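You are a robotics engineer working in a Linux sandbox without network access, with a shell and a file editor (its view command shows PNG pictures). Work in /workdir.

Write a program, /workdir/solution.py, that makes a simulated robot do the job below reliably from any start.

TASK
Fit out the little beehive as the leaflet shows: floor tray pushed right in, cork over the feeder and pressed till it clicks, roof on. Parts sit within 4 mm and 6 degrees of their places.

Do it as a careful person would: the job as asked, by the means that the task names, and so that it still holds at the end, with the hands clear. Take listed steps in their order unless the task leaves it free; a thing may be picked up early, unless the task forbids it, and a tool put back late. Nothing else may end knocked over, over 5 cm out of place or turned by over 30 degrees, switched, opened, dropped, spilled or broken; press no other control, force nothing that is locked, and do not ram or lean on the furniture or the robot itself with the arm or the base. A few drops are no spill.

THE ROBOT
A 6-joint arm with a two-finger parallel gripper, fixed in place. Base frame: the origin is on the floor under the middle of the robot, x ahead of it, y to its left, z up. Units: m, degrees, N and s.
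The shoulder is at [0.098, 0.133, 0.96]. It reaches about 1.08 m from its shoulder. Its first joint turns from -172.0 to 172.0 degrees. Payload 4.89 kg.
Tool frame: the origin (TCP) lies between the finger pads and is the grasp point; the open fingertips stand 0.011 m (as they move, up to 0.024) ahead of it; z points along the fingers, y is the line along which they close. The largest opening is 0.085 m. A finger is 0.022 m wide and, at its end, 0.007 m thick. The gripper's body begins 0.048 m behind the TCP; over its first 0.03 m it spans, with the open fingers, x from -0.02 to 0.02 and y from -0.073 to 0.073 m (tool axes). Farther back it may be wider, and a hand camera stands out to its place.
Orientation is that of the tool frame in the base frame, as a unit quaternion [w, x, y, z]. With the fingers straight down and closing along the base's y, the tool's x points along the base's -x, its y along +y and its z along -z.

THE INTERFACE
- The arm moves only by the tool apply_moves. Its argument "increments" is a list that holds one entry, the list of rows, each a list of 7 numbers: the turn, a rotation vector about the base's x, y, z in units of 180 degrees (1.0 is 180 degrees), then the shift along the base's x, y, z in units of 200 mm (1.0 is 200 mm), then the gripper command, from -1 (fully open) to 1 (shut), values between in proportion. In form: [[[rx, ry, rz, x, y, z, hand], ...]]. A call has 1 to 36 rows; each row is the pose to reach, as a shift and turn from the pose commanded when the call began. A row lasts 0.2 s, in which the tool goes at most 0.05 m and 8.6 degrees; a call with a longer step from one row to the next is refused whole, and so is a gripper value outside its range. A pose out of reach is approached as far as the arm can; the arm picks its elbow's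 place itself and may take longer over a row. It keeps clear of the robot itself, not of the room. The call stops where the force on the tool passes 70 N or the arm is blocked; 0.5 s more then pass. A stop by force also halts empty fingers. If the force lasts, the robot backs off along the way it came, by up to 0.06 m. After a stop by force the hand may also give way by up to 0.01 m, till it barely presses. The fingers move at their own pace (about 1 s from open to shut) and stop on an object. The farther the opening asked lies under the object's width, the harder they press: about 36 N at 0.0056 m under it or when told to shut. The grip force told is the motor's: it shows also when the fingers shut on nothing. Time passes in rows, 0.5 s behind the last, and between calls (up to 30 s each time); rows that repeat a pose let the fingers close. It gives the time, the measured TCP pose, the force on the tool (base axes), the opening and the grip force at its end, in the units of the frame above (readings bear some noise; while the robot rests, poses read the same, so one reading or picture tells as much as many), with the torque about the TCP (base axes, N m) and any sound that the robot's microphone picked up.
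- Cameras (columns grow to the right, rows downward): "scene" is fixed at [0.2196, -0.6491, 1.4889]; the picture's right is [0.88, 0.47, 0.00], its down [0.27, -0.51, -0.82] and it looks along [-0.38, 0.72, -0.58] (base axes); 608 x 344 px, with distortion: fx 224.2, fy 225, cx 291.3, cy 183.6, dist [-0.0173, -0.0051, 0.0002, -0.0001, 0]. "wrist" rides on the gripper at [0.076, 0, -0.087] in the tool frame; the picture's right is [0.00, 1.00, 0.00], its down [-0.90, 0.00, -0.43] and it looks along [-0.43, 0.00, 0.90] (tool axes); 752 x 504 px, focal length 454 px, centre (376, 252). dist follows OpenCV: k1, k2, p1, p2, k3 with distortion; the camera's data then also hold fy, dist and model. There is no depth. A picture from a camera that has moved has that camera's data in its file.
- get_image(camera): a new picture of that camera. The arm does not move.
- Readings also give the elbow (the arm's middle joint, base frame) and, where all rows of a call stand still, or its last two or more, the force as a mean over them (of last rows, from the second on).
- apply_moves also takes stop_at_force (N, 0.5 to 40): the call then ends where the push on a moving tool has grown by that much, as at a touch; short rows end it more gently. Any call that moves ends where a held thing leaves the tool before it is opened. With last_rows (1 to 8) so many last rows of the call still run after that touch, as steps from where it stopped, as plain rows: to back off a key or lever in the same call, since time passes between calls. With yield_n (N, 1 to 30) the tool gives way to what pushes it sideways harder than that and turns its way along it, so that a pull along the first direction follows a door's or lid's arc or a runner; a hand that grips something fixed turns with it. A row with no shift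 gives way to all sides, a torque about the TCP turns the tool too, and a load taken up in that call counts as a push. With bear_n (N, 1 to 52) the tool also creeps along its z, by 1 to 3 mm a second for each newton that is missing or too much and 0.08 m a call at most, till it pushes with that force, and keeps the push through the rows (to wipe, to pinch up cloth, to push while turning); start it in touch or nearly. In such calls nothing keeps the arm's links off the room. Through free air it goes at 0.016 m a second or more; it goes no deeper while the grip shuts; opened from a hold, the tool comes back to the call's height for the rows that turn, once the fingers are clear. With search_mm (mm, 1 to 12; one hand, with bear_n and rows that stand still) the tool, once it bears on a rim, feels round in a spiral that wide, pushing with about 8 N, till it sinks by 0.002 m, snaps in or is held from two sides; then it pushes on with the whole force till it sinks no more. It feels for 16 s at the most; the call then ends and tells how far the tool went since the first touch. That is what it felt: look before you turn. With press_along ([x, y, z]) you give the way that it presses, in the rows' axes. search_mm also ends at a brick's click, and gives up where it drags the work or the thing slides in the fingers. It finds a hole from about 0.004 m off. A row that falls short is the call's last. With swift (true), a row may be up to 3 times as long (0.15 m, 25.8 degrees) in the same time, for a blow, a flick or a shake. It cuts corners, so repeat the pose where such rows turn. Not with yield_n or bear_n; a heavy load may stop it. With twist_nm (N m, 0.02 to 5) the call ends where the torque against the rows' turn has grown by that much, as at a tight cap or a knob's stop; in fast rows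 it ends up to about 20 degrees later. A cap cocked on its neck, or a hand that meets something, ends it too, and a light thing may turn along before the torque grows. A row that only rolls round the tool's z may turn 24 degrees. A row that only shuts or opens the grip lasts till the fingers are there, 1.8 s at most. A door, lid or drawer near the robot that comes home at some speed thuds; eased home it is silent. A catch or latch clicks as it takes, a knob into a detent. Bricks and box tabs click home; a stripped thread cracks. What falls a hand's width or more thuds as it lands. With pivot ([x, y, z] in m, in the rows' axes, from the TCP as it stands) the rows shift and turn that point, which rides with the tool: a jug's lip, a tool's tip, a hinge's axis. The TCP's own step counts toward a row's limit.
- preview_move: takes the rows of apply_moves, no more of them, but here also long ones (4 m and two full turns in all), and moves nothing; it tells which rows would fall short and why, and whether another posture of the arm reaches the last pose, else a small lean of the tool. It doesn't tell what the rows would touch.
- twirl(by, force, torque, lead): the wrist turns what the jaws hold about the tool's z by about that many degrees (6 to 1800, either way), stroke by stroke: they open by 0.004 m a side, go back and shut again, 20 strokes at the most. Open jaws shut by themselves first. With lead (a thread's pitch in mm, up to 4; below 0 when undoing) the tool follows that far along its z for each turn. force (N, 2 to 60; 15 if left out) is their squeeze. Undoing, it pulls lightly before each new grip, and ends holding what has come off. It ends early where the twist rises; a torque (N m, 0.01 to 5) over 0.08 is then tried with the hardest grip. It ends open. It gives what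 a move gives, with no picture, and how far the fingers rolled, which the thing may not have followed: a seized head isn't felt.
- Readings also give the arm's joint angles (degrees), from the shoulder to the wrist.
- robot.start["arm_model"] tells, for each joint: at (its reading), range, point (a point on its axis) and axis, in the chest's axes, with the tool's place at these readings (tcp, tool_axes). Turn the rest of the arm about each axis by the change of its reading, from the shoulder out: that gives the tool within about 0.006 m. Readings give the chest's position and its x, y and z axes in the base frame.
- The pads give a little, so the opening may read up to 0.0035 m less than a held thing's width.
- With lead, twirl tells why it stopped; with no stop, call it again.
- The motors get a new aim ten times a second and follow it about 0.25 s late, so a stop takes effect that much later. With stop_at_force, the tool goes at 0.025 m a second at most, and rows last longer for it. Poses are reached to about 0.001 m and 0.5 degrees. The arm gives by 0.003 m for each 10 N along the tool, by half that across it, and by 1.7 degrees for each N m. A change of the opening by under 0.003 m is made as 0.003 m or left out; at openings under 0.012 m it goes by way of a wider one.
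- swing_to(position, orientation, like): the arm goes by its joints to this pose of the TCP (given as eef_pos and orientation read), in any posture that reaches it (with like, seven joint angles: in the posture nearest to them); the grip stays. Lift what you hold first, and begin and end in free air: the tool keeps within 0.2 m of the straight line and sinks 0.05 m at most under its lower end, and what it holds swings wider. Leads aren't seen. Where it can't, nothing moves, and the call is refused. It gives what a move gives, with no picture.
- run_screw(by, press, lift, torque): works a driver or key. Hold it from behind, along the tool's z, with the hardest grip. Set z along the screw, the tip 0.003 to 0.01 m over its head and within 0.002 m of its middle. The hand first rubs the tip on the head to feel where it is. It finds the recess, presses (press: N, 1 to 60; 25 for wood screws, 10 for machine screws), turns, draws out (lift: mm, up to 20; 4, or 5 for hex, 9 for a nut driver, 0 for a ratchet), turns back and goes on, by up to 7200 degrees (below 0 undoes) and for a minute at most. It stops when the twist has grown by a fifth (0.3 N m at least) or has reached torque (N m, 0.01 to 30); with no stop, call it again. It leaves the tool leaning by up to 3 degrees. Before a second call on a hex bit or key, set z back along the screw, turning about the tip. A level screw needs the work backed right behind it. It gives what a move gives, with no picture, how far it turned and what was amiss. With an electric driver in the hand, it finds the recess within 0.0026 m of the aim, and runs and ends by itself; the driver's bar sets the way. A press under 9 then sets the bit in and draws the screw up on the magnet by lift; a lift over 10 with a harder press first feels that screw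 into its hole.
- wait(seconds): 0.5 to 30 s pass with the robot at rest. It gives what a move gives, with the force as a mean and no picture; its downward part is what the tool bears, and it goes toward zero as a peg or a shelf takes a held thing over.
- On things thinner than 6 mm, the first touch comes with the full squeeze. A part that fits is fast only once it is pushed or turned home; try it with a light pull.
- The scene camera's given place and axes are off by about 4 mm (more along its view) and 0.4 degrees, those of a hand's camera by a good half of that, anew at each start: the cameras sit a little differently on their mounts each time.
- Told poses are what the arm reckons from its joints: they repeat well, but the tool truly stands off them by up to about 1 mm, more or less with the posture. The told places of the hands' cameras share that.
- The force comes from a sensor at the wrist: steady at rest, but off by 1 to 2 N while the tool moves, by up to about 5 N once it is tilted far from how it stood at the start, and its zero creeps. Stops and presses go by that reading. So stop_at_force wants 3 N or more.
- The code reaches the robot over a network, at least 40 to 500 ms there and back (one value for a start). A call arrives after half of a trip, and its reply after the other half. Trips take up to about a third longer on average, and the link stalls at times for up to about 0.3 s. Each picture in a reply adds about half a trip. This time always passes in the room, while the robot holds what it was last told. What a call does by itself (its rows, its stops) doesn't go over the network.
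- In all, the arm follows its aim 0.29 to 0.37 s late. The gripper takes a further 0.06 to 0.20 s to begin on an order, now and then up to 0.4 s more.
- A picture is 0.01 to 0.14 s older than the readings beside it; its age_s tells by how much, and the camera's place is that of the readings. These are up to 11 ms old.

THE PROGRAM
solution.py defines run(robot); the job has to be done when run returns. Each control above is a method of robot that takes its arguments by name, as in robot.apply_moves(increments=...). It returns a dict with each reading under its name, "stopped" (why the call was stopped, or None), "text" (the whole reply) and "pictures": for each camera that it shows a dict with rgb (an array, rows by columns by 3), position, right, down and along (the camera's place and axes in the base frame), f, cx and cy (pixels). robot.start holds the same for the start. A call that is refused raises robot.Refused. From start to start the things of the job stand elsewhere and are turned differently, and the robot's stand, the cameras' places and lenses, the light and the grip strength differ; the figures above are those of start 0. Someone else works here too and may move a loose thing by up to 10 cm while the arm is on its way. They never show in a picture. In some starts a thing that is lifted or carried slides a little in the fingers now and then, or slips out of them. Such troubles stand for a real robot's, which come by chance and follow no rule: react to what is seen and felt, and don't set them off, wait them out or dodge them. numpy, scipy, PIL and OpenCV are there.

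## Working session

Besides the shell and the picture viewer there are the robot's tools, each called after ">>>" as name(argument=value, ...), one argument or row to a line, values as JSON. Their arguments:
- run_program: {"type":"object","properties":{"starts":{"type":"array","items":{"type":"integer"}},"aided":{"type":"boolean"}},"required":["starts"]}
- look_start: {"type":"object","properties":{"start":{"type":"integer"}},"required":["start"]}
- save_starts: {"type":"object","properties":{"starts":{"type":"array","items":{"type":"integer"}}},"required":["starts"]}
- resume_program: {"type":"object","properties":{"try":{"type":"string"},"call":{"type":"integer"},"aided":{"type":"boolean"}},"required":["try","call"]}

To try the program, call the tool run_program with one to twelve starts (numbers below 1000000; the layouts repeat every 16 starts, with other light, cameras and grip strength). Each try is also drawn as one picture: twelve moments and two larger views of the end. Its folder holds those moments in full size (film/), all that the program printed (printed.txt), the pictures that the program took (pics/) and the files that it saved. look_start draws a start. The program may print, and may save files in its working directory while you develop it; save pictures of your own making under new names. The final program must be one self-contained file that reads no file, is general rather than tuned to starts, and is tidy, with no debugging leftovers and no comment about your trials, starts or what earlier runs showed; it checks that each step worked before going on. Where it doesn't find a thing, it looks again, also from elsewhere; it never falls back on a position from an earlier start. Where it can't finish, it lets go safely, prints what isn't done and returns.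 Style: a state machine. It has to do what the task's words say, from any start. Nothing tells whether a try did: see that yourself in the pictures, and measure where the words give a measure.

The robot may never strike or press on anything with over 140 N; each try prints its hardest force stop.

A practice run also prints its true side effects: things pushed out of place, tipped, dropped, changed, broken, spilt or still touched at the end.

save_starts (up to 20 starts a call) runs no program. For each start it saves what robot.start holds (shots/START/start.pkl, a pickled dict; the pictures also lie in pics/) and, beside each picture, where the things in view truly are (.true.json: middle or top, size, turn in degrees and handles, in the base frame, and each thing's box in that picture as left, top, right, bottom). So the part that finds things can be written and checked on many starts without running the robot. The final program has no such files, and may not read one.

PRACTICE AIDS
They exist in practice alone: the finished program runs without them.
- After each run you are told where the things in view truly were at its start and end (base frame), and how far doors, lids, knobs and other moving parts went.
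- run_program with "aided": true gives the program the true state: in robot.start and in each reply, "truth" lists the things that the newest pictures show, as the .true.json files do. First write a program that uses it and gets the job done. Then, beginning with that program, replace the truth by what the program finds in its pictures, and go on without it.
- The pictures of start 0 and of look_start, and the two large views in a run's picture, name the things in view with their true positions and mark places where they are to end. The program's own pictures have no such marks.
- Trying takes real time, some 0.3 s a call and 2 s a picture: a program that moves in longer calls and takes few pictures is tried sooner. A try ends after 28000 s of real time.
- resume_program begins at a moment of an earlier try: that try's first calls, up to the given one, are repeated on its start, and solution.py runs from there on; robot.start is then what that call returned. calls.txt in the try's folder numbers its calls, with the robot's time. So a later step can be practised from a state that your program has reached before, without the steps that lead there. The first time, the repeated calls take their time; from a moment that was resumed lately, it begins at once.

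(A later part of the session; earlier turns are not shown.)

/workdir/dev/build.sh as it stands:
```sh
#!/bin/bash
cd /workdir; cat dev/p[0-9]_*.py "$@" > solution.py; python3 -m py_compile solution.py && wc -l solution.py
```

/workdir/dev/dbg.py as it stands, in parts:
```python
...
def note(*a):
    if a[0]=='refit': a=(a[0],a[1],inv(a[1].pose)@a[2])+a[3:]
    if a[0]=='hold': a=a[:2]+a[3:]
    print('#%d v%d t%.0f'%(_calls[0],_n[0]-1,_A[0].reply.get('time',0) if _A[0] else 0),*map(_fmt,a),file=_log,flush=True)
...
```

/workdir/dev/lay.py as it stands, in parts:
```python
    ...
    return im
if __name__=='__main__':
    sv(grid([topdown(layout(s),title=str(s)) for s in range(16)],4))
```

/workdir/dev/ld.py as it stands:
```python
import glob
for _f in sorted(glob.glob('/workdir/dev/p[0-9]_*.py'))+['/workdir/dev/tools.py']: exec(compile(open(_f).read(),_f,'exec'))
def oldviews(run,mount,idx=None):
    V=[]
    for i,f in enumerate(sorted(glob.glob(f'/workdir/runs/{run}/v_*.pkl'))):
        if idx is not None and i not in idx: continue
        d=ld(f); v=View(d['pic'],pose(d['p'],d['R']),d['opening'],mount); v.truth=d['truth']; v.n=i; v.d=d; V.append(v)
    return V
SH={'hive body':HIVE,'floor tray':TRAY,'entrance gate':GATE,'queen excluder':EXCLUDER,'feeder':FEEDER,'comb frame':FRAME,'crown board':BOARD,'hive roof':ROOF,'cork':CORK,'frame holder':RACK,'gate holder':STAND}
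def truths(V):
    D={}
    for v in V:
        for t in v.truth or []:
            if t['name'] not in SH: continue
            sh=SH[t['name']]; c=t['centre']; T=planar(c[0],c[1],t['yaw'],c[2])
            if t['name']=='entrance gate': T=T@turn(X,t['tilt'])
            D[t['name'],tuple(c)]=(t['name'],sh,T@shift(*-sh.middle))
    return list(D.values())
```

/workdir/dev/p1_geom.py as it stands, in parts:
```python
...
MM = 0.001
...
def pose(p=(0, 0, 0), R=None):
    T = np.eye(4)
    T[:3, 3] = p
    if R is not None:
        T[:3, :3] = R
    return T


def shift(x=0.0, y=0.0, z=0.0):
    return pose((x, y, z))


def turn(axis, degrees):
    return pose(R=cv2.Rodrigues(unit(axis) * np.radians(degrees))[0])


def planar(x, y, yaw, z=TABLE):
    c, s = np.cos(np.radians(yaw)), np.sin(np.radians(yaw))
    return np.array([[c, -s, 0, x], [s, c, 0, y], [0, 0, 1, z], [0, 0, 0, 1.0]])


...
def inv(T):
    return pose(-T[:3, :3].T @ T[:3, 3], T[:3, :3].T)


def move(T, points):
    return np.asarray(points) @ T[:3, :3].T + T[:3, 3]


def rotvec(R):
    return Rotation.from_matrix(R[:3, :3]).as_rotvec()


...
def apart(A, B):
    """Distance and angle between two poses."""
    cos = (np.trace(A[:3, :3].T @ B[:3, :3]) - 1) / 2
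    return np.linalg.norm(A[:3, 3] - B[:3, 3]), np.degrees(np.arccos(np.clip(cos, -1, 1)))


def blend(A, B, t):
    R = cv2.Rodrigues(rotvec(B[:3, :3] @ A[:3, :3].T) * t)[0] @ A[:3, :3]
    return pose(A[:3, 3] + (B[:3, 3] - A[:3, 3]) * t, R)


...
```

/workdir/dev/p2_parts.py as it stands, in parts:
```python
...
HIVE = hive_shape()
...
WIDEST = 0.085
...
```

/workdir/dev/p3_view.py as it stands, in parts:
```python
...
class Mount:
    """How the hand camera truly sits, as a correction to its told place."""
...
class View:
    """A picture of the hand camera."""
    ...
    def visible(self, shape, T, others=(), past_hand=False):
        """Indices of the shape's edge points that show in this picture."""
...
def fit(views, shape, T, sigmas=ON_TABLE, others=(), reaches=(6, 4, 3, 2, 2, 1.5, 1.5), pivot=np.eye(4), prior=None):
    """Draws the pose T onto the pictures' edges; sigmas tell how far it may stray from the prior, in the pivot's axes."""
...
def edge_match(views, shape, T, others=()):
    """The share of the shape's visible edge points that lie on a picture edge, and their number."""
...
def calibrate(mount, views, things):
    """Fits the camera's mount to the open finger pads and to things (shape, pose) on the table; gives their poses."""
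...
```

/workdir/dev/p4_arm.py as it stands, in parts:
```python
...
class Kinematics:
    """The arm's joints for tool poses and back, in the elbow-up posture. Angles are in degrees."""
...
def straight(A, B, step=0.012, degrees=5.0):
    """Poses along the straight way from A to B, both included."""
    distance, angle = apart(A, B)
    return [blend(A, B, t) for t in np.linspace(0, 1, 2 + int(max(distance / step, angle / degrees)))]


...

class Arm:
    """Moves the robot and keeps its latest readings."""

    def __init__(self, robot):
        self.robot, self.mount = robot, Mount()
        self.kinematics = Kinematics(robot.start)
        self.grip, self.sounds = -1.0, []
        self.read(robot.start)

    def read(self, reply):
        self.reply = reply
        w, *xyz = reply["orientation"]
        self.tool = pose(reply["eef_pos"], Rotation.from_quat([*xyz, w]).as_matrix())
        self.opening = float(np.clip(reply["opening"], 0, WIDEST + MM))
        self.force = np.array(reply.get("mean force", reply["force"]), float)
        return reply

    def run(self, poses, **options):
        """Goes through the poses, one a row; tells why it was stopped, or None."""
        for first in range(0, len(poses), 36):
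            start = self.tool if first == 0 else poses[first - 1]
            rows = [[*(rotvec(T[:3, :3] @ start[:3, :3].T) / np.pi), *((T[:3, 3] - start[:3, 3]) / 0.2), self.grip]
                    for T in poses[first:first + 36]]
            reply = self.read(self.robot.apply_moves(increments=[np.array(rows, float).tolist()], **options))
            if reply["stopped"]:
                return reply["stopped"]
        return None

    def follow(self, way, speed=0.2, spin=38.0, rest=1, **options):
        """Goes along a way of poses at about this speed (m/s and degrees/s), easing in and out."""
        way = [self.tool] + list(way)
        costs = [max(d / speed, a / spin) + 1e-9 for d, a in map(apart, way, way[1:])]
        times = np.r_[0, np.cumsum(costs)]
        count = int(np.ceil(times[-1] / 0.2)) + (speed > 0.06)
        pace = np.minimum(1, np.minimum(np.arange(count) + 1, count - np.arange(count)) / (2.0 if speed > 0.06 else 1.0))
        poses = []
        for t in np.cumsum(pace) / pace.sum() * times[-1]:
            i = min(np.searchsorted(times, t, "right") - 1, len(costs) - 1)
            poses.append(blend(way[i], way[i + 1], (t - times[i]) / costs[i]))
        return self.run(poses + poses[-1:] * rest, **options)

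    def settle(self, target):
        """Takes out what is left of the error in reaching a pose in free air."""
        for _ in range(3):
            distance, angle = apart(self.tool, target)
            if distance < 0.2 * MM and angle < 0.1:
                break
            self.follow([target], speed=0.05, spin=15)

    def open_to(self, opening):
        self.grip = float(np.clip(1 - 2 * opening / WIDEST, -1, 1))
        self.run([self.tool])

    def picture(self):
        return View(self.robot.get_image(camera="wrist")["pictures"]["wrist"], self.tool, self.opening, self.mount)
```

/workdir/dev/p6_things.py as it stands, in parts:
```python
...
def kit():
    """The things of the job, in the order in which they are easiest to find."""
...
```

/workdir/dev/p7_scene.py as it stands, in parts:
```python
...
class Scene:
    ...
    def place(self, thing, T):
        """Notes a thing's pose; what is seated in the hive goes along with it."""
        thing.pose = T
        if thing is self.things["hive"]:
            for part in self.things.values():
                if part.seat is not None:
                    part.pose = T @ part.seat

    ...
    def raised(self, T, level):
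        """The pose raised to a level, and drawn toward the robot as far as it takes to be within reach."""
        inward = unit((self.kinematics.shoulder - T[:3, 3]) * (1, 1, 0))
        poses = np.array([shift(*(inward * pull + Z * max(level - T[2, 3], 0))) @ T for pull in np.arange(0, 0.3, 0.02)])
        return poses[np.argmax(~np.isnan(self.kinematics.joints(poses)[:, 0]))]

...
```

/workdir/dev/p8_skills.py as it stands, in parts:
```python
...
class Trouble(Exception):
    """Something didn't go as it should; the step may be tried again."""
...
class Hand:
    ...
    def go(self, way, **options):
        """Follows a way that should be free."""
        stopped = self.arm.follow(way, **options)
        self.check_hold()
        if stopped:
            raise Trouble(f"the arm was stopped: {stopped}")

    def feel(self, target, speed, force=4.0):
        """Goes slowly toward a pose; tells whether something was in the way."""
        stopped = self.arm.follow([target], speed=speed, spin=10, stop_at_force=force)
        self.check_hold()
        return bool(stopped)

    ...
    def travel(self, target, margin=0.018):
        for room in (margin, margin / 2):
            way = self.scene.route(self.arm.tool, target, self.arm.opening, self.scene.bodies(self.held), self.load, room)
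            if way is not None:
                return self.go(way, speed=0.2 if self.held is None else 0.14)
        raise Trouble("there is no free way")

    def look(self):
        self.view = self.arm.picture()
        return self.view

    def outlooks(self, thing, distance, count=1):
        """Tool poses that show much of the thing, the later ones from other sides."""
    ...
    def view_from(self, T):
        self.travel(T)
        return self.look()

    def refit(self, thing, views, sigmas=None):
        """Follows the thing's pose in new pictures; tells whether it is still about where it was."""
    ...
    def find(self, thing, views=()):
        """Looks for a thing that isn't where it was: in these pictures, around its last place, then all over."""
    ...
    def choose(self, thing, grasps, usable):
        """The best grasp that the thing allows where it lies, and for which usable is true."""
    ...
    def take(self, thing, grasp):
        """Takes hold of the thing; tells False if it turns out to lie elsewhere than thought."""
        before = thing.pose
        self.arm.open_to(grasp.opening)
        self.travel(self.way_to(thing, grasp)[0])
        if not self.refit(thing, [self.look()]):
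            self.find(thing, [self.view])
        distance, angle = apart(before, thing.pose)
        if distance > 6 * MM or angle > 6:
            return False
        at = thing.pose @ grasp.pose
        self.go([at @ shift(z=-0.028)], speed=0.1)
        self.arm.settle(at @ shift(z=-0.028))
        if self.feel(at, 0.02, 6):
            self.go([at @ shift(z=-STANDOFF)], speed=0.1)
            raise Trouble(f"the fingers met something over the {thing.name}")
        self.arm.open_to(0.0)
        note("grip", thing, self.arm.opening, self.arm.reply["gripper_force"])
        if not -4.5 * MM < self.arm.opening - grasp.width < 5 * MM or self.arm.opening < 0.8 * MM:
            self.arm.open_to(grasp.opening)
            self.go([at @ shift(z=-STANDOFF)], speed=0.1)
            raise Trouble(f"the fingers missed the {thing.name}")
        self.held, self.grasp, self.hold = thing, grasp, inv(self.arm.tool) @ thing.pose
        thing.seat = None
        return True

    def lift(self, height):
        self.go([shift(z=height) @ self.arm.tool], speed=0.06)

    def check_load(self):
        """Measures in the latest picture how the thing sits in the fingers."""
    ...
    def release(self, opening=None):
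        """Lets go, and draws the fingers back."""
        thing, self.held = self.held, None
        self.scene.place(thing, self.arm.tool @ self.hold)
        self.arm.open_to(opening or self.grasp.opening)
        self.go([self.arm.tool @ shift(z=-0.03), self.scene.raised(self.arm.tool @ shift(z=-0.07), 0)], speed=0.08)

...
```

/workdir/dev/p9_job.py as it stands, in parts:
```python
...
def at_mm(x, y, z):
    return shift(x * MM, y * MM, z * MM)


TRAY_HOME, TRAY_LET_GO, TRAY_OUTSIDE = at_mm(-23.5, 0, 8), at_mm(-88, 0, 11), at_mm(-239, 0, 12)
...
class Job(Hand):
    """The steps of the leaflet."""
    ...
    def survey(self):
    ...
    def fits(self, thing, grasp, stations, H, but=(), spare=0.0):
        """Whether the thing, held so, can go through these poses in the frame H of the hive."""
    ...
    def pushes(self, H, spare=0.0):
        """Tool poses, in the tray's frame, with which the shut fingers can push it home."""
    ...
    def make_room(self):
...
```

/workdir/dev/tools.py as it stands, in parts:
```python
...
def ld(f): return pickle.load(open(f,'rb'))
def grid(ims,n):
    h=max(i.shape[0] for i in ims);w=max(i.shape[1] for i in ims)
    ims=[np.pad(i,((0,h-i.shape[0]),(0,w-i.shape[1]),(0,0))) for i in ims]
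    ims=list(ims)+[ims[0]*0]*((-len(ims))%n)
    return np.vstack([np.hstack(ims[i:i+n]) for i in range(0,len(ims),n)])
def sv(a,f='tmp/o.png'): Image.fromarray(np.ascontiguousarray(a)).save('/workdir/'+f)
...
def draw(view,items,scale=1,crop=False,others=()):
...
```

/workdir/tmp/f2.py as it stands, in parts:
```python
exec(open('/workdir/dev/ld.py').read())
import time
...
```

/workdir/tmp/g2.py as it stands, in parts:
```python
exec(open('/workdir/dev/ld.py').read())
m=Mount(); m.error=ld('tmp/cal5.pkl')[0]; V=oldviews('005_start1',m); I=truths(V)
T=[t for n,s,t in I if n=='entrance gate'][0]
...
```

```bash
cd /workdir; cut -d' ' -f4- runs/010_start0/log.txt | tr -s ' '
```

```text
[0.6312, -0.0255, 1.1141] [0.0, -0.001, 1.0, 0.0]
go [-0.1 0.3 0.3] [-0.34 -0.06 -0.19] tip [ 0.01 -0.35 0.3 ] dq [ 0.174 0.047 -0.106 -0.072 0.344 0.364]
rest [ 0.1 -0.1 0.3] [-0.23 -0.04 -0.19] tip [ 0.18 -0.53 0.3 ] dq [ 0.084 0.032 -0.086 -0.063 0.229 0.274]
x+.3 [-0.2 -0.1 0.3] [-0.23 -0.04 -0.19] tip [-0.12 -0.53 0.3 ] dq [ 0.09 -0.005 -0.04 -0.053 0.229 0.28 ]
x+.3 [-0.5 -0.1 0.3] [-0.23 -0.04 -0.19] tip [-0.42 -0.53 0.3 ] dq [ 0.096 -0.042 0.006 -0.044 0.229 0.286]
x+.3 [0.2 0.3 0.1] [-0.23 -0.04 -0.19] tip [ 0.28 -0.13 0.1 ] dq [ 0.12 0.072 -0.107 -0.043 0.229 0.31 ]
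x+.3 [-0.1 0.2 0.1] [-0.23 -0.04 -0.19] tip [-0.02 -0.23 0.1 ] dq [ 0.117 0.03 -0.054 -0.032 0.229 0.307]
x+.3 [-0.4 0.2 0.1] [-0.23 -0.04 -0.19] tip [-0.32 -0.23 0.1 ] dq [ 0.123 -0.007 -0.008 -0.023 0.229 0.313]
x+.3 [ 0.6 -0.1 0.4] [-0.23 -0.04 -0.19] tip [ 0.68 -0.53 0.4 ] dq [ 0.074 0.09 -0.175 -0.093 0.229 0.263]
x-.3 [-0.3 -0.6 0.5] [-0.23 -0.04 -0.19] tip [-0.22 -1.03 0.5 ] dq [ 0.044 -0.052 -0.012 -0.071 0.229 0.233]
x-.3 [ 0.1 -0.6 0.5] [-0.23 -0.04 -0.19] tip [ 0.18 -1.03 0.5 ] dq [ 0.035 -0.002 -0.073 -0.084 0.229 0.225]
x-.3 [ 0.4 -0.6 0.5] [-0.23 -0.04 -0.19] tip [ 0.48 -1.03 0.5 ] dq [ 0.029 0.034 -0.12 -0.093 0.229 0.219]
x-.3 [ 0.7 -0.6 0.5] [-0.23 -0.04 -0.19] tip [ 0.78 -1.03 0.5 ] dq [ 0.023 0.071 -0.166 -0.102 0.229 0.213]
x-.3 [-0.6 0. 0.3] [-0.23 -0.04 -0.19] tip [-0.52 -0.43 0.3 ] dq [ 0.108 -0.049 0.014 -0.043 0.229 0.298]
x-.3 [-0.3 -0.1 0.3] [-0.23 -0.04 -0.19] tip [-0.22 -0.53 0.3 ] dq [ 0.092 -0.017 -0.025 -0.05 0.229 0.282]
y+.3 [-0.3 -0.4 0.4] [-0.23 -0.04 -0.19] tip [-0.22 -0.83 0.4 ] dq [ 0.063 -0.037 -0.015 -0.06 0.229 0.253]
y+.3 [-0.3 -0.7 0.4] [-0.23 -0.04 -0.19] tip [-0.22 -1.13 0.4 ] dq [ 0.034 -0.054 0.006 -0.056 0.229 0.224]
y+.3 [-0.5 -0.2 0.3] [-0.23 -0.04 -0.19] tip [-0.42 -0.63 0.3 ] dq [ 0.086 -0.048 0.013 -0.043 0.229 0.276]
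y+.3 [-0.4 -0.5 0.4] [-0.23 -0.04 -0.19] tip [-0.32 -0.93 0.4 ] dq [ 0.055 -0.055 0.007 -0.056 0.229 0.245]
y+.3 [ 0.5 -0. 0.1] [-0.23 -0.04 -0.19] tip [ 0.58 -0.43 0.1 ] dq [ 0.085 0.092 -0.133 -0.049 0.229 0.275]
ry+.2 [ 0.5 -0. 0.1] [-0.16 -0.23 -0.19] tip [ 0.94 -0.3 0.1 ] dq [ 0.074 -0.012 0.05 0.227 0.201 0.263]
ry+.2 [ 0.6 -0. 0.2] [-0.28 0.02 -0.19] tip [ 0.57 -0.54 0.2 ] dq [ 0.1 0.141 -0.226 -0.16 0.27 0.291]
ry+.2 [ 0.6 -0. 0.1] [-0.1 -0.15 -0.19] tip [ 0.89 -0.19 0.1 ] dq [ 0.041 0.022 -0.01 0.14 0.128 0.231]
ry+.2 [ 0.6 -0. 0. ] [ 0.07 0.38 -0.19] tip [-0.12 0.15 0.01] dq [-0.076 0.236 -0.387 -0.503 -0.152 0.113]
rz+.2 [ 0.6 -0. -0.2] [0.1 0.26 0.01] tip [ 0.09 0.18 -0.19] dq [-0.074 0.183 -0.261 -0.316 -0.148 -0.085]
rz+.2 [ 0.6 -0. -0.2] [0.1 0.27 0.21] tip [ 0.09 0.18 -0.19] dq [-0.074 0.183 -0.261 -0.316 -0.148 -0.285]
rz+.2 [ 0.6 -0. -0.2] [ 0.1 0.26 -0.06] tip [ 0.09 0.19 -0.19] dq [-0.076 0.182 -0.26 -0.316 -0.152 -0.016]
rz+.2 [ 0.6 -0. -0.2] [0.1 0.27 0.14] tip [ 0.09 0.19 -0.19] dq [-0.076 0.182 -0.26 -0.316 -0.152 -0.216]
z-4 [ 0.6 -0.3 -0.2] [0.1 0.27 0.14] tip [ 0.09 -0.11 -0.19] dq [-0.104 0.165 -0.238 -0.312 -0.152 -0.245]
z-4 [ 0.4 -0. -0.2] [0.1 0.27 0.14] tip [-0.11 0.19 -0.19] dq [-0.072 0.156 -0.228 -0.31 -0.152 -0.212]
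z-4 [ 0.5 -0.1 -0.4] [0.08 0.38 0.14] tip [-0.22 0.06 -0.39] dq [-0.085 0.226 -0.316 -0.442 -0.156 -0.225]
z-4 [ 0.7 -0.2 -0.2] [0.1 0.27 0.14] tip [ 0.19 -0.01 -0.19] dq [-0.097 0.18 -0.26 -0.318 -0.152 -0.237]
z-4 [ 0.7 -0.3 -0.3] [0.1 0.27 0.14] tip [ 0.19 -0.11 -0.29] dq [-0.106 0.177 -0.242 -0.302 -0.151 -0.247]
z-4 sf [ 0.4 -0.3 -0.2] [0.08 0.38 0.14] tip [-0.32 -0.14 -0.19] dq [-0.102 0.193 -0.306 -0.466 -0.156 -0.242]
z-4 sf [ 0.7 -0.3 -0.3] [0.08 0.38 0.14] tip [-0.02 -0.14 -0.29] dq [-0.108 0.232 -0.342 -0.463 -0.156 -0.248]
z-4 sf [ 0.6 -0.2 0. ] [0.1 0.27 0.14] tip [ 0.09 -0.01 0.01] dq [-0.095 0.158 -0.264 -0.344 -0.152 -0.235]
z+20 [ 0.5 -0.6 -0.1] [0.1 0.27 0.14] tip [-0.01 -0.41 -0.09] dq [-0.131 0.131 -0.211 -0.319 -0.151 -0.271]
away [0.1 0.2 0.3] [0.1 0.27 0.14] tip [-0.41 0.39 0.31] dq [-0.046 0.116 -0.253 -0.376 -0.152 -0.186]
back [ 0.1 0.1 -0.1] [0.1 0.27 0.14] tip [-0.41 0.29 -0.09] dq [-0.056 0.122 -0.2 -0.316 -0.152 -0.196]
away [0.5 0.3 0. ] [0.1 0.27 0.14] tip [-0.01 0.49 0.01] dq [-0.046 0.178 -0.284 -0.344 -0.153 -0.186]
back [ 0. -0. -0.6] [0.08 0.38 0.02] tip [-0.73 0.16 -0.59] dq [-0.066 0.177 -0.223 -0.399 -0.158 -0.093]
away [ 0.2 -0.2 -0.3] [0.1 0.27 0.14] tip [-0.31 -0.01 -0.29] dq [-0.087 0.122 -0.171 -0.285 -0.154 -0.227]
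back [ 0.4 0.3 -0.3] [0.1 0.27 0.14] tip [-0.11 0.49 -0.29] dq [-0.043 0.176 -0.239 -0.301 -0.153 -0.183]
away [ 0.2 -0.2 -0.4] [0.08 0.38 0.14] tip [-0.52 -0.04 -0.39] dq [-0.088 0.185 -0.263 -0.432 -0.153 -0.228]
back [ 0.6 -0.4 -0.3] [0.08 0.38 0.14] tip [-0.12 -0.24 -0.29] dq [-0.116 0.218 -0.321 -0.455 -0.156 -0.256]
```

```bash
cd /workdir
python3 - <<'EOF'
s=open('dev/p4_arm.py').read()
a=s.index('class Arm:')
s=s[:a]+'''class Arm:
    """Moves the robot. It keeps the latest readings, and the pose last commanded as its aim."""

    def __init__(self, robot):
        self.robot, self.mount = robot, Mount()
        self.kinematics = Kinematics(robot.start)
        self.grip, self.random = -1.0, np.random.default_rng(0)
        self.read(robot.start)
        self.aim = self.tool

    def read(self, reply):
        self.reply = reply
        w, *xyz = reply["orientation"]
        self.tool = pose(reply["eef_pos"], Rotation.from_quat([*xyz, w]).as_matrix())
        self.opening = float(np.clip(reply["opening"], 0, WIDEST + MM))
        self.force = np.array(reply.get("mean force", reply["force"]), float)
        return reply

    def run(self, poses, **options):
        """Goes through the poses, one a row; tells why it was stopped, or None."""
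        for first in range(0, len(poses), 36):
            part = poses[first:first + 36]
            rows = [[*(rotvec(T[:3, :3] @ self.aim[:3, :3].T) / np.pi), *((T[:3, 3] - self.aim[:3, 3]) / 0.2), self.grip]
                    for T in part]
            stopped = self.read(self.robot.apply_moves(increments=[np.array(rows, float).tolist()], **options))["stopped"]
            if stopped:
                passed = [T for a, b in zip([self.aim] + part, part) for T in straight(a, b, 0.2 * MM, 1)]
                nearest = min(passed, key=lambda T: np.dot(apart(T, self.tool), (1, MM)))
                self.aim = nearest if "row's line" in stopped else self.tool
                return stopped
            self.aim = part[-1]
        return None

    def follow(self, way, speed=0.2, spin=38.0, **options):
        """Goes along a way of poses at about this speed (m/s and degrees/s), easing in and out if it is fast."""
        way, fast = [self.aim] + list(way), speed > 0.05
        costs = [max(d / speed, a / spin) + 1e-9 for d, a in map(apart, way, way[1:])]
        times = np.r_[0, np.cumsum(costs)]
        pace = np.ones(int(np.ceil(times[-1] / 0.2)) + fast)
        pace[[0, -1]] = 0.5 if fast else 1
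        poses = []
        for t in np.cumsum(pace) / pace.sum() * times[-1]:
            i = min(np.searchsorted(times, t, "right") - 1, len(costs) - 1)
            poses.append(blend(way[i], way[i + 1], (t - times[i]) / costs[i]))
        stopped = self.run(poses + poses[-1:] * fast, **options)
        if fast and not stopped:
            self.aim = blend(self.aim, self.tool, 0.4)
        return stopped

    def settle(self, target, points, tolerance, weights=(1, 1, 0.3)):
        """Comes to a pose in free air anew until these points of the tool frame stand within the tolerance.

        The arm leaves out small corrections, but each fresh approach ends a little differently.
        """
        for tries in range(12):
            error = move(self.tool, points) - move(target, points)
            if np.linalg.norm(error * weights, axis=1).max() < tolerance * (1 + 0.07 * tries):
                break
            self.aim = blend(self.aim, self.tool, 1 / (tries + 2))
            signs = self.random.choice((-1, 1), 5)
            aside = pose(target[:3, 3] + np.r_[signs[:2], 1] * 1.3 * MM, (turn(signs[2:], 0.9) @ target)[:3, :3])
            self.run([aside, target, target])
        note("settle", tries, np.abs(error).max(0) * 1000)
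        self.aim = target

    def open_to(self, opening):
        grip, self.grip = self.grip, float(np.clip(1 - 2 * opening / WIDEST, -1, 1))
        if grip != self.grip:
            self.run([self.aim])

    def picture(self):
        return View(self.robot.get_image(camera="wrist")["pictures"]["wrist"], self.tool, self.opening, self.mount)
'''
open('dev/p4_arm.py','w').write(s)
s=open('dev/p8_skills.py').read()
s=s.replace("self.arm.settle(at @ shift(z=-0.028))","self.arm.settle(at @ shift(z=-0.028), [(0, 0, 0.03)], 0.7 * MM)")
s=s.replace("self.go([shift(z=height) @ self.arm.tool], speed=0.06)","self.go([shift(z=height) @ self.arm.aim], speed=0.05)")
s=s.replace("self.go([self.arm.tool @ shift(z=-0.03), self.scene.raised(self.arm.tool @ shift(z=-0.07), 0)], speed=0.08)","self.go([self.arm.aim @ shift(z=-0.03), self.scene.raised(self.arm.aim @ shift(z=-0.07), 0)], speed=0.08)")
s=s.replace('''    def lift(self, height):''','''    def pick(self, thing, grasps, usable):
        """Takes the thing with a grasp for which usable is true; tells False if there is none."""
        for _ in range(4):
            if thing.pose is None:
                self.find(thing)
            grasp = self.choose(thing, grasps, usable)
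            if grasp is None:
                return False
            note("grasp", thing, grasp.pose, grasp.cost)
            if self.take(thing, grasp):
                return True
        raise Trouble(f"the {thing.name} doesn't stay where it is seen")

    def lift(self, height):''')
open('dev/p8_skills.py','w').write(s)
s=open('dev/p9_job.py').read()
s+='''
    def measure_hive(self):
        """Looks at the hive from several sides, which also tells how the camera sits."""
        self.arm.open_to(WIDEST)
        views = [self.view_from(T) for T in self.outlooks(self.hive, 0.3, 3)]
        if not self.refit(self.hive, views):
            self.find(self.hive, views)
        self.scene.place(self.hive, calibrate(self.arm.mount, views, [self.hive.body])[0])
        note("mount", self.arm.mount.error * np.r_[[1000] * 3, [57.3] * 3], self.hive.pose)
        for v in views:
            note("  one", inv(self.hive.pose) @ fit([v], *self.hive.body))

    def tool_for(self, station):
        """The tool's pose with which the thing in the hand stands at this pose in the hive's frame."""
        return self.hive.pose @ station @ inv(self.hold)

    def insert_tray(self):
        tray, hive = self.tray, self.hive
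        if not self.pick(tray, tray.grasps, lambda g: self.fits(tray, g, [TRAY_OUTSIDE, TRAY_LET_GO], hive.pose)):
            raise Trouble("the floor tray can't be taken")
        self.lift(0.03)
        self.travel(self.tool_for(at_mm(-6, 0, 0) @ TRAY_OUTSIDE), 0.008)
        self.look()
        self.check_load()
        self.go([self.tool_for(TRAY_OUTSIDE)], speed=0.03)
        self.arm.settle(self.tool_for(TRAY_OUTSIDE), move(self.hold, [(0.105, 0, 0), (-0.1, 0, 0)]), 0.7 * MM, (1, 1, 0.5))
        note("tray in", self.feel(self.tool_for(TRAY_LET_GO), 0.02, 4), inv(hive.pose) @ self.arm.tool @ self.hold, self.arm.force)
        self.release()
        tray.seat = inv(hive.pose) @ tray.pose
        P = next(self.pushes(hive.pose))
        self.arm.open_to(0)
        start = hive.pose @ at_mm(-8, 0, 0) @ TRAY_LET_GO @ P
        self.travel(start @ shift(z=-0.04))
        self.refit(hive, [self.look()])
        self.go([start], speed=0.06)
        note("push", self.feel(hive.pose @ at_mm(3, 0, 3) @ TRAY_HOME @ P, 0.012, 4), inv(hive.pose) @ self.arm.tool @ inv(P), self.arm.force)
        self.go([hive.pose @ at_mm(-12, 0, 3) @ TRAY_HOME @ P, hive.pose @ at_mm(-12, 0, 3) @ TRAY_HOME @ P @ shift(z=-0.07)], speed=0.06)
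        tray.seat = TRAY_HOME
        self.scene.place(hive, hive.pose)
        self.arm.open_to(WIDEST)
        self.refit(hive, [self.look()])
        self.refit(tray, [self.view], (10, 3, 3, 1, 1, 1))
'''
open('dev/p9_job.py','w').write(s)
EOF
cat > dev/e3.py <<'EOF'

def run(robot):
    global _J
    J=_J=Job(robot)
    J.survey(); note('mount',J.arm.mount.error*np.r_[[1000]*3,[57.3]*3])
    J.make_room()
    J.measure_hive()
    J.insert_tray()
    for T in J.outlooks(J.hive,0.33,1):
        J.refit(J.hive,[J.view_from(T)])
EOF
dev/build.sh dev/dbg.py dev/e3.py
```

```text
1369 solution.py
```

>>> run_program(
  starts=[1],
  aided=true,
)

```text
start 1: the program ran to its end; ended at 130 s after 47 calls; force stops 0; side effects: none; picture: runs/011_start1/film.png
truly, at the start (base frame, m): hive body middle [0.69, 0.246, 0.813], turned -42.0 degrees; floor tray middle [0.418, 0.422, 0.754], turned -82.0 degrees; entrance gate middle [0.957, -0.17, 0.745], turned 42.0 degrees; queen excluder middle [0.874, -0.048, 0.803], turned -43.0 degrees; feeder middle [0.292, 0.615, 0.792], turned 101.0 degrees; comb frame middle [0.75, 0.067, 0.798], turned -43.0 degrees; comb frame middle [0.78, 0.039, 0.798], turned -43.0 degrees; comb frame middle [0.811, 0.01, 0.798], turned -43.0 degrees; comb frame middle [0.842, -0.018, 0.798], turned -43.0 degrees; crown board middle [0.587, 0.533, 0.751], turned -45.0 degrees; hive roof middle [0.972, 0.12, 0.778], turned -44.0 degrees; cork middle [1.065, -0.104, 0.75], turned 36.0 degrees
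truly, at the end (base frame, m): hive body middle [0.69, 0.246, 0.813], turned -42.0 degrees; entrance gate middle [0.957, -0.17, 0.745], turned 42.0 degrees; queen excluder middle [0.874, -0.048, 0.803], turned -43.0 degrees; feeder middle [0.292, 0.615, 0.792], turned 101.0 degrees; comb frame middle [0.75, 0.067, 0.798], turned -43.0 degrees; comb frame middle [0.78, 0.039, 0.798], turned -43.0 degrees; comb frame middle [0.811, 0.01, 0.798], turned -43.0 degrees; comb frame middle [0.842, -0.018, 0.798], turned -43.0 degrees; crown board middle [0.587, 0.533, 0.751], turned -45.0 degrees; hive roof middle [0.972, 0.12, 0.778], turned -44.0 degrees; cork middle [1.065, -0.104, 0.75], turned 36.0 degrees; frame holder middle [0.812, 0.01, 0.754], turned -43.0 degrees; gate holder middle [0.958, -0.074, 0.753], turned 45.0 degrees
```

```bash
cd /workdir; cat runs/011_start1/log.txt
cat > dev/show.py <<'EOF'
# show.py RUN n n n ... : program's pictures with the believed poses drawn in
exec(open('/workdir/dev/ld.py').read())
def load(run,n):
    d=ld(f'/workdir/runs/{run}/v_{n:03d}.pkl'); m=Mount(); m.error=d['mount']
    v=View(d['pic'],pose(d['p'],d['R']),d['opening'],m); v.d=d; v.truth=d['truth']; v.n=n; return v
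KIT=kit()
def believed(v,st=None):
    st=st or v.d['state']; out={n:(KIT[n].shape,T) for n,T in st['poses'].items() if T is not None and n in KIT}
    if st['held']: out[st['held']]=(KIT[st['held']].shape,v.tool@st['hold'])
    return out
if __name__=='__main__':
    run=sys.argv[1]; ims=[]; plain='-p' in sys.argv; ns=[int(a) for a in sys.argv[2:] if a!='-p']
    for n in ns:
        v=load(run,n); B=list(believed(v).values())
        im=v.rgb.copy() if plain else draw(v,B,1,others=B); cv2.putText(im,str(n),(5,22),0,0.8,(255,255,255),2); ims.append(im)
    g=grid(ims,2 if len(ims) in(2,4) else min(3,len(ims)))
    if g.shape[1]>1510: g=cv2.resize(g,None,fx=1510/g.shape[1],fy=1510/g.shape[1],interpolation=cv2.INTER_AREA)
    sv(g)
EOF
python3 dev/show.py 011_start1 12 13 14 15
```

```text
#17 v7 t28 mount [ 0.408 -1.7   -3.561 -0.056 -0.071  0.016]
#23 v10 t66 refit hive [-0.9 -0.6 0.4|-0.0 0.3 0.1] 0.6553 2003
#23 v10 t66 mount [ 0.361 -1.08  -4.434  0.076  0.074 -0.055] [700.1 257.8 740.5|0.2 0.0 -42.3]
#23 v10 t66   one [0.0 -0.0 0.0|0.0 0.0 -0.0]
#23 v10 t66   one [-0.0 0.0 -0.0|0.0 0.0 0.0]
#23 v10 t66   one [0.0 0.0 -0.0|-0.0 -0.0 0.0]
#23 v10 t66 grasp floor tray [-101.6 0.0 30.0|127.3 -127.3 0.0] 0
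#26 v11 t73 refit floor tray [0.6 -0.3 0.7|0.2 0.1 0.0] 0.7687 172
#27 v11 t76 settle 0 [0.003 0.261 0.415]
#29 v11 t80 grip floor tray 0.0069 25.6
#32 v12 t85 hold floor tray 0.6024 99 [0.4 -0.1 -1.0|-0.6 -0.9 -0.3]
#34 v12 t88 settle 1 [0.521 0.558 0.51 ]
#36 v12 t98 tray in False [-88.9 0.3 10.5|0.1 0.1 -0.1] [-0.6  0.  -0.7]
#41 v13 t108 refit hive [-0.3 -0.8 -0.2|-0.0 -0.1 -0.1] 0.8999 96
#43 v13 t118    reply stopped in row 32: the force on the tool changed by as much as was ask [-0.8 -0.6 -0.4] [ 0.01 -0.04  0.13] 
#43 v13 t118 push True [-23.3 0.7 10.8|0.1 0.1 0.1] [-0.8 -0.6 -0.4]
#46 v14 t123 refit hive [0.3 0.1 -0.1|-0.0 -0.0 0.0] 0.9171 92
#46 v14 t123 refit floor tray [0.3 0.6 1.0|-0.1 -1.4 0.1] 0.8607 88
#48 v15 t129 refit hive [0.2 0.2 0.4|0.1 0.1 0.1] 0.8352 660
```

View /workdir/tmp/o.png

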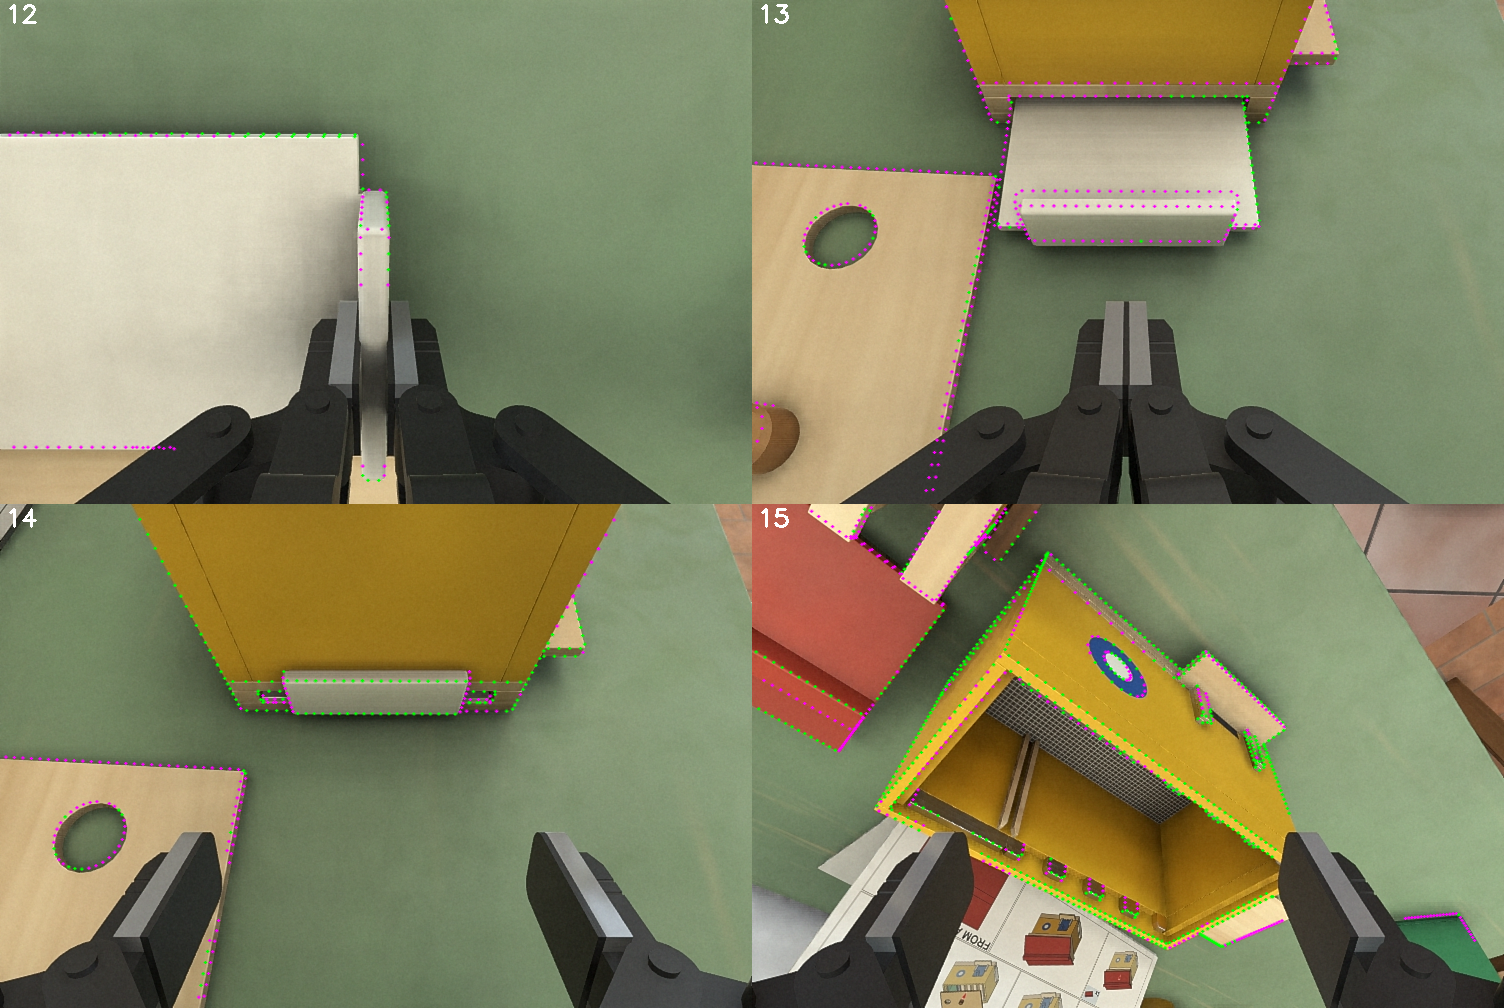

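```bash
cd /workdir; cat > tmp/c5.py <<'EOF'
__name__='x'; exec(open('/workdir/dev/show.py').read())
sc=np.r_[[1000]*3,[57.3]*3]
m=Mount(); V=oldviews('011_start1',m); V5=oldviews('005_start1',m)
H=planar(0.7001,0.2578,-42.3)
def per(V,sig):
    out=[]
    for v in V:
        if len(v.visible(HIVE,H))<150: continue
        T=fit([v],HIVE,H,sig); e=inv(H)@T; out.append(np.r_[move(e,(0,0,.12))*1000-(0,0,120),np.degrees(rotvec(e)),edge_match([v],HIVE,T)[0],v.n,v.d['q'][6],v.d['q'][5]])
    return np.array(out).round(2)
m.error=ld('tmp/cal5.pkl')[0].copy()
print(per(V,(5,5,2,.5,.5,3)))
for vs in (V[8:11],V[:8],V[:11]):
    m.error=ld('tmp/cal5.pkl')[0].copy(); T=calibrate(m,vs,[(HIVE,H)])[0]; print(m.error*sc,T[:3,3])
print(per(V,(5,5,2,.5,.5,3)))
EOF
python3 tmp/c5.py
```

```text
[[  0.53  -0.88   0.46  -0.02  -0.05  -0.06   0.89   1.   -10.3   88.6 ]
 [  0.59   0.15  -0.39   0.22  -0.12  -0.12   0.88   5.   -13.7   92.1 ]
 [  0.04  -0.29  -0.01   0.2   -0.04  -0.05   0.87   6.   -13.8   92.2 ]
 [ -0.04  -0.32   0.45   0.33  -0.1    0.16   0.82   7.   -13.5   92.3 ]
 [  0.37  -0.56  -0.11   0.16  -0.05  -0.04   0.83   8.    12.8   93.4 ]
 [  0.23   0.19  -0.12   0.27   0.09  -0.03   0.85   9.   -99.3   75.6 ]
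 [  0.03  -0.81  -0.38  -0.01  -0.    -0.02   0.86  10.   116.5  103.2 ]
 [  0.89   0.15  -1.34  -0.03   0.15   0.3    0.56  14.   -94.2  139.8 ]
 [  0.47  -0.41   0.09   0.28   0.05  -0.04   0.83  15.   -96.5   75.4 ]]
[ 0.2774 -1.3068 -4.023   0.0908  0.0799 -0.1223] [0.7    0.2576 0.74  ]
[ 0.3594 -1.5832 -3.6055  0.0316 -0.0554 -0.0068] [0.7003 0.257  0.74  ]
[ 0.4249 -1.5327 -3.8318  0.0532  0.0337 -0.0461] [0.7    0.2576 0.7399]
[[  0.32  -0.18  -0.63  -0.05  -0.03  -0.11   0.89   1.   -10.3   88.6 ]
 [  0.35  -0.14  -0.69   0.14  -0.07  -0.15   0.88   5.   -13.7   92.1 ]
 [ -0.2   -0.33  -0.2    0.14   0.04  -0.07   0.87   6.   -13.8   92.2 ]
 [ -0.33   0.2    0.1    0.25   0.     0.15   0.82   7.   -13.5   92.3 ]
 [  0.28  -0.41  -0.11   0.13   0.05  -0.05   0.83   8.    12.8   93.4 ]
 [  0.12  -0.01  -0.21   0.17   0.07  -0.04   0.85   9.   -99.3   75.6 ]
 [  0.15  -0.61  -0.43   0.09   0.02  -0.02   0.86  10.   116.5  103.2 ]
 [  0.62  -0.14  -1.05  -0.03   0.09   0.24   0.53  14.   -94.2  139.8 ]
 [  0.34  -0.54   0.05   0.18   0.02  -0.05   0.83  15.   -96.5   75.4 ]]
```

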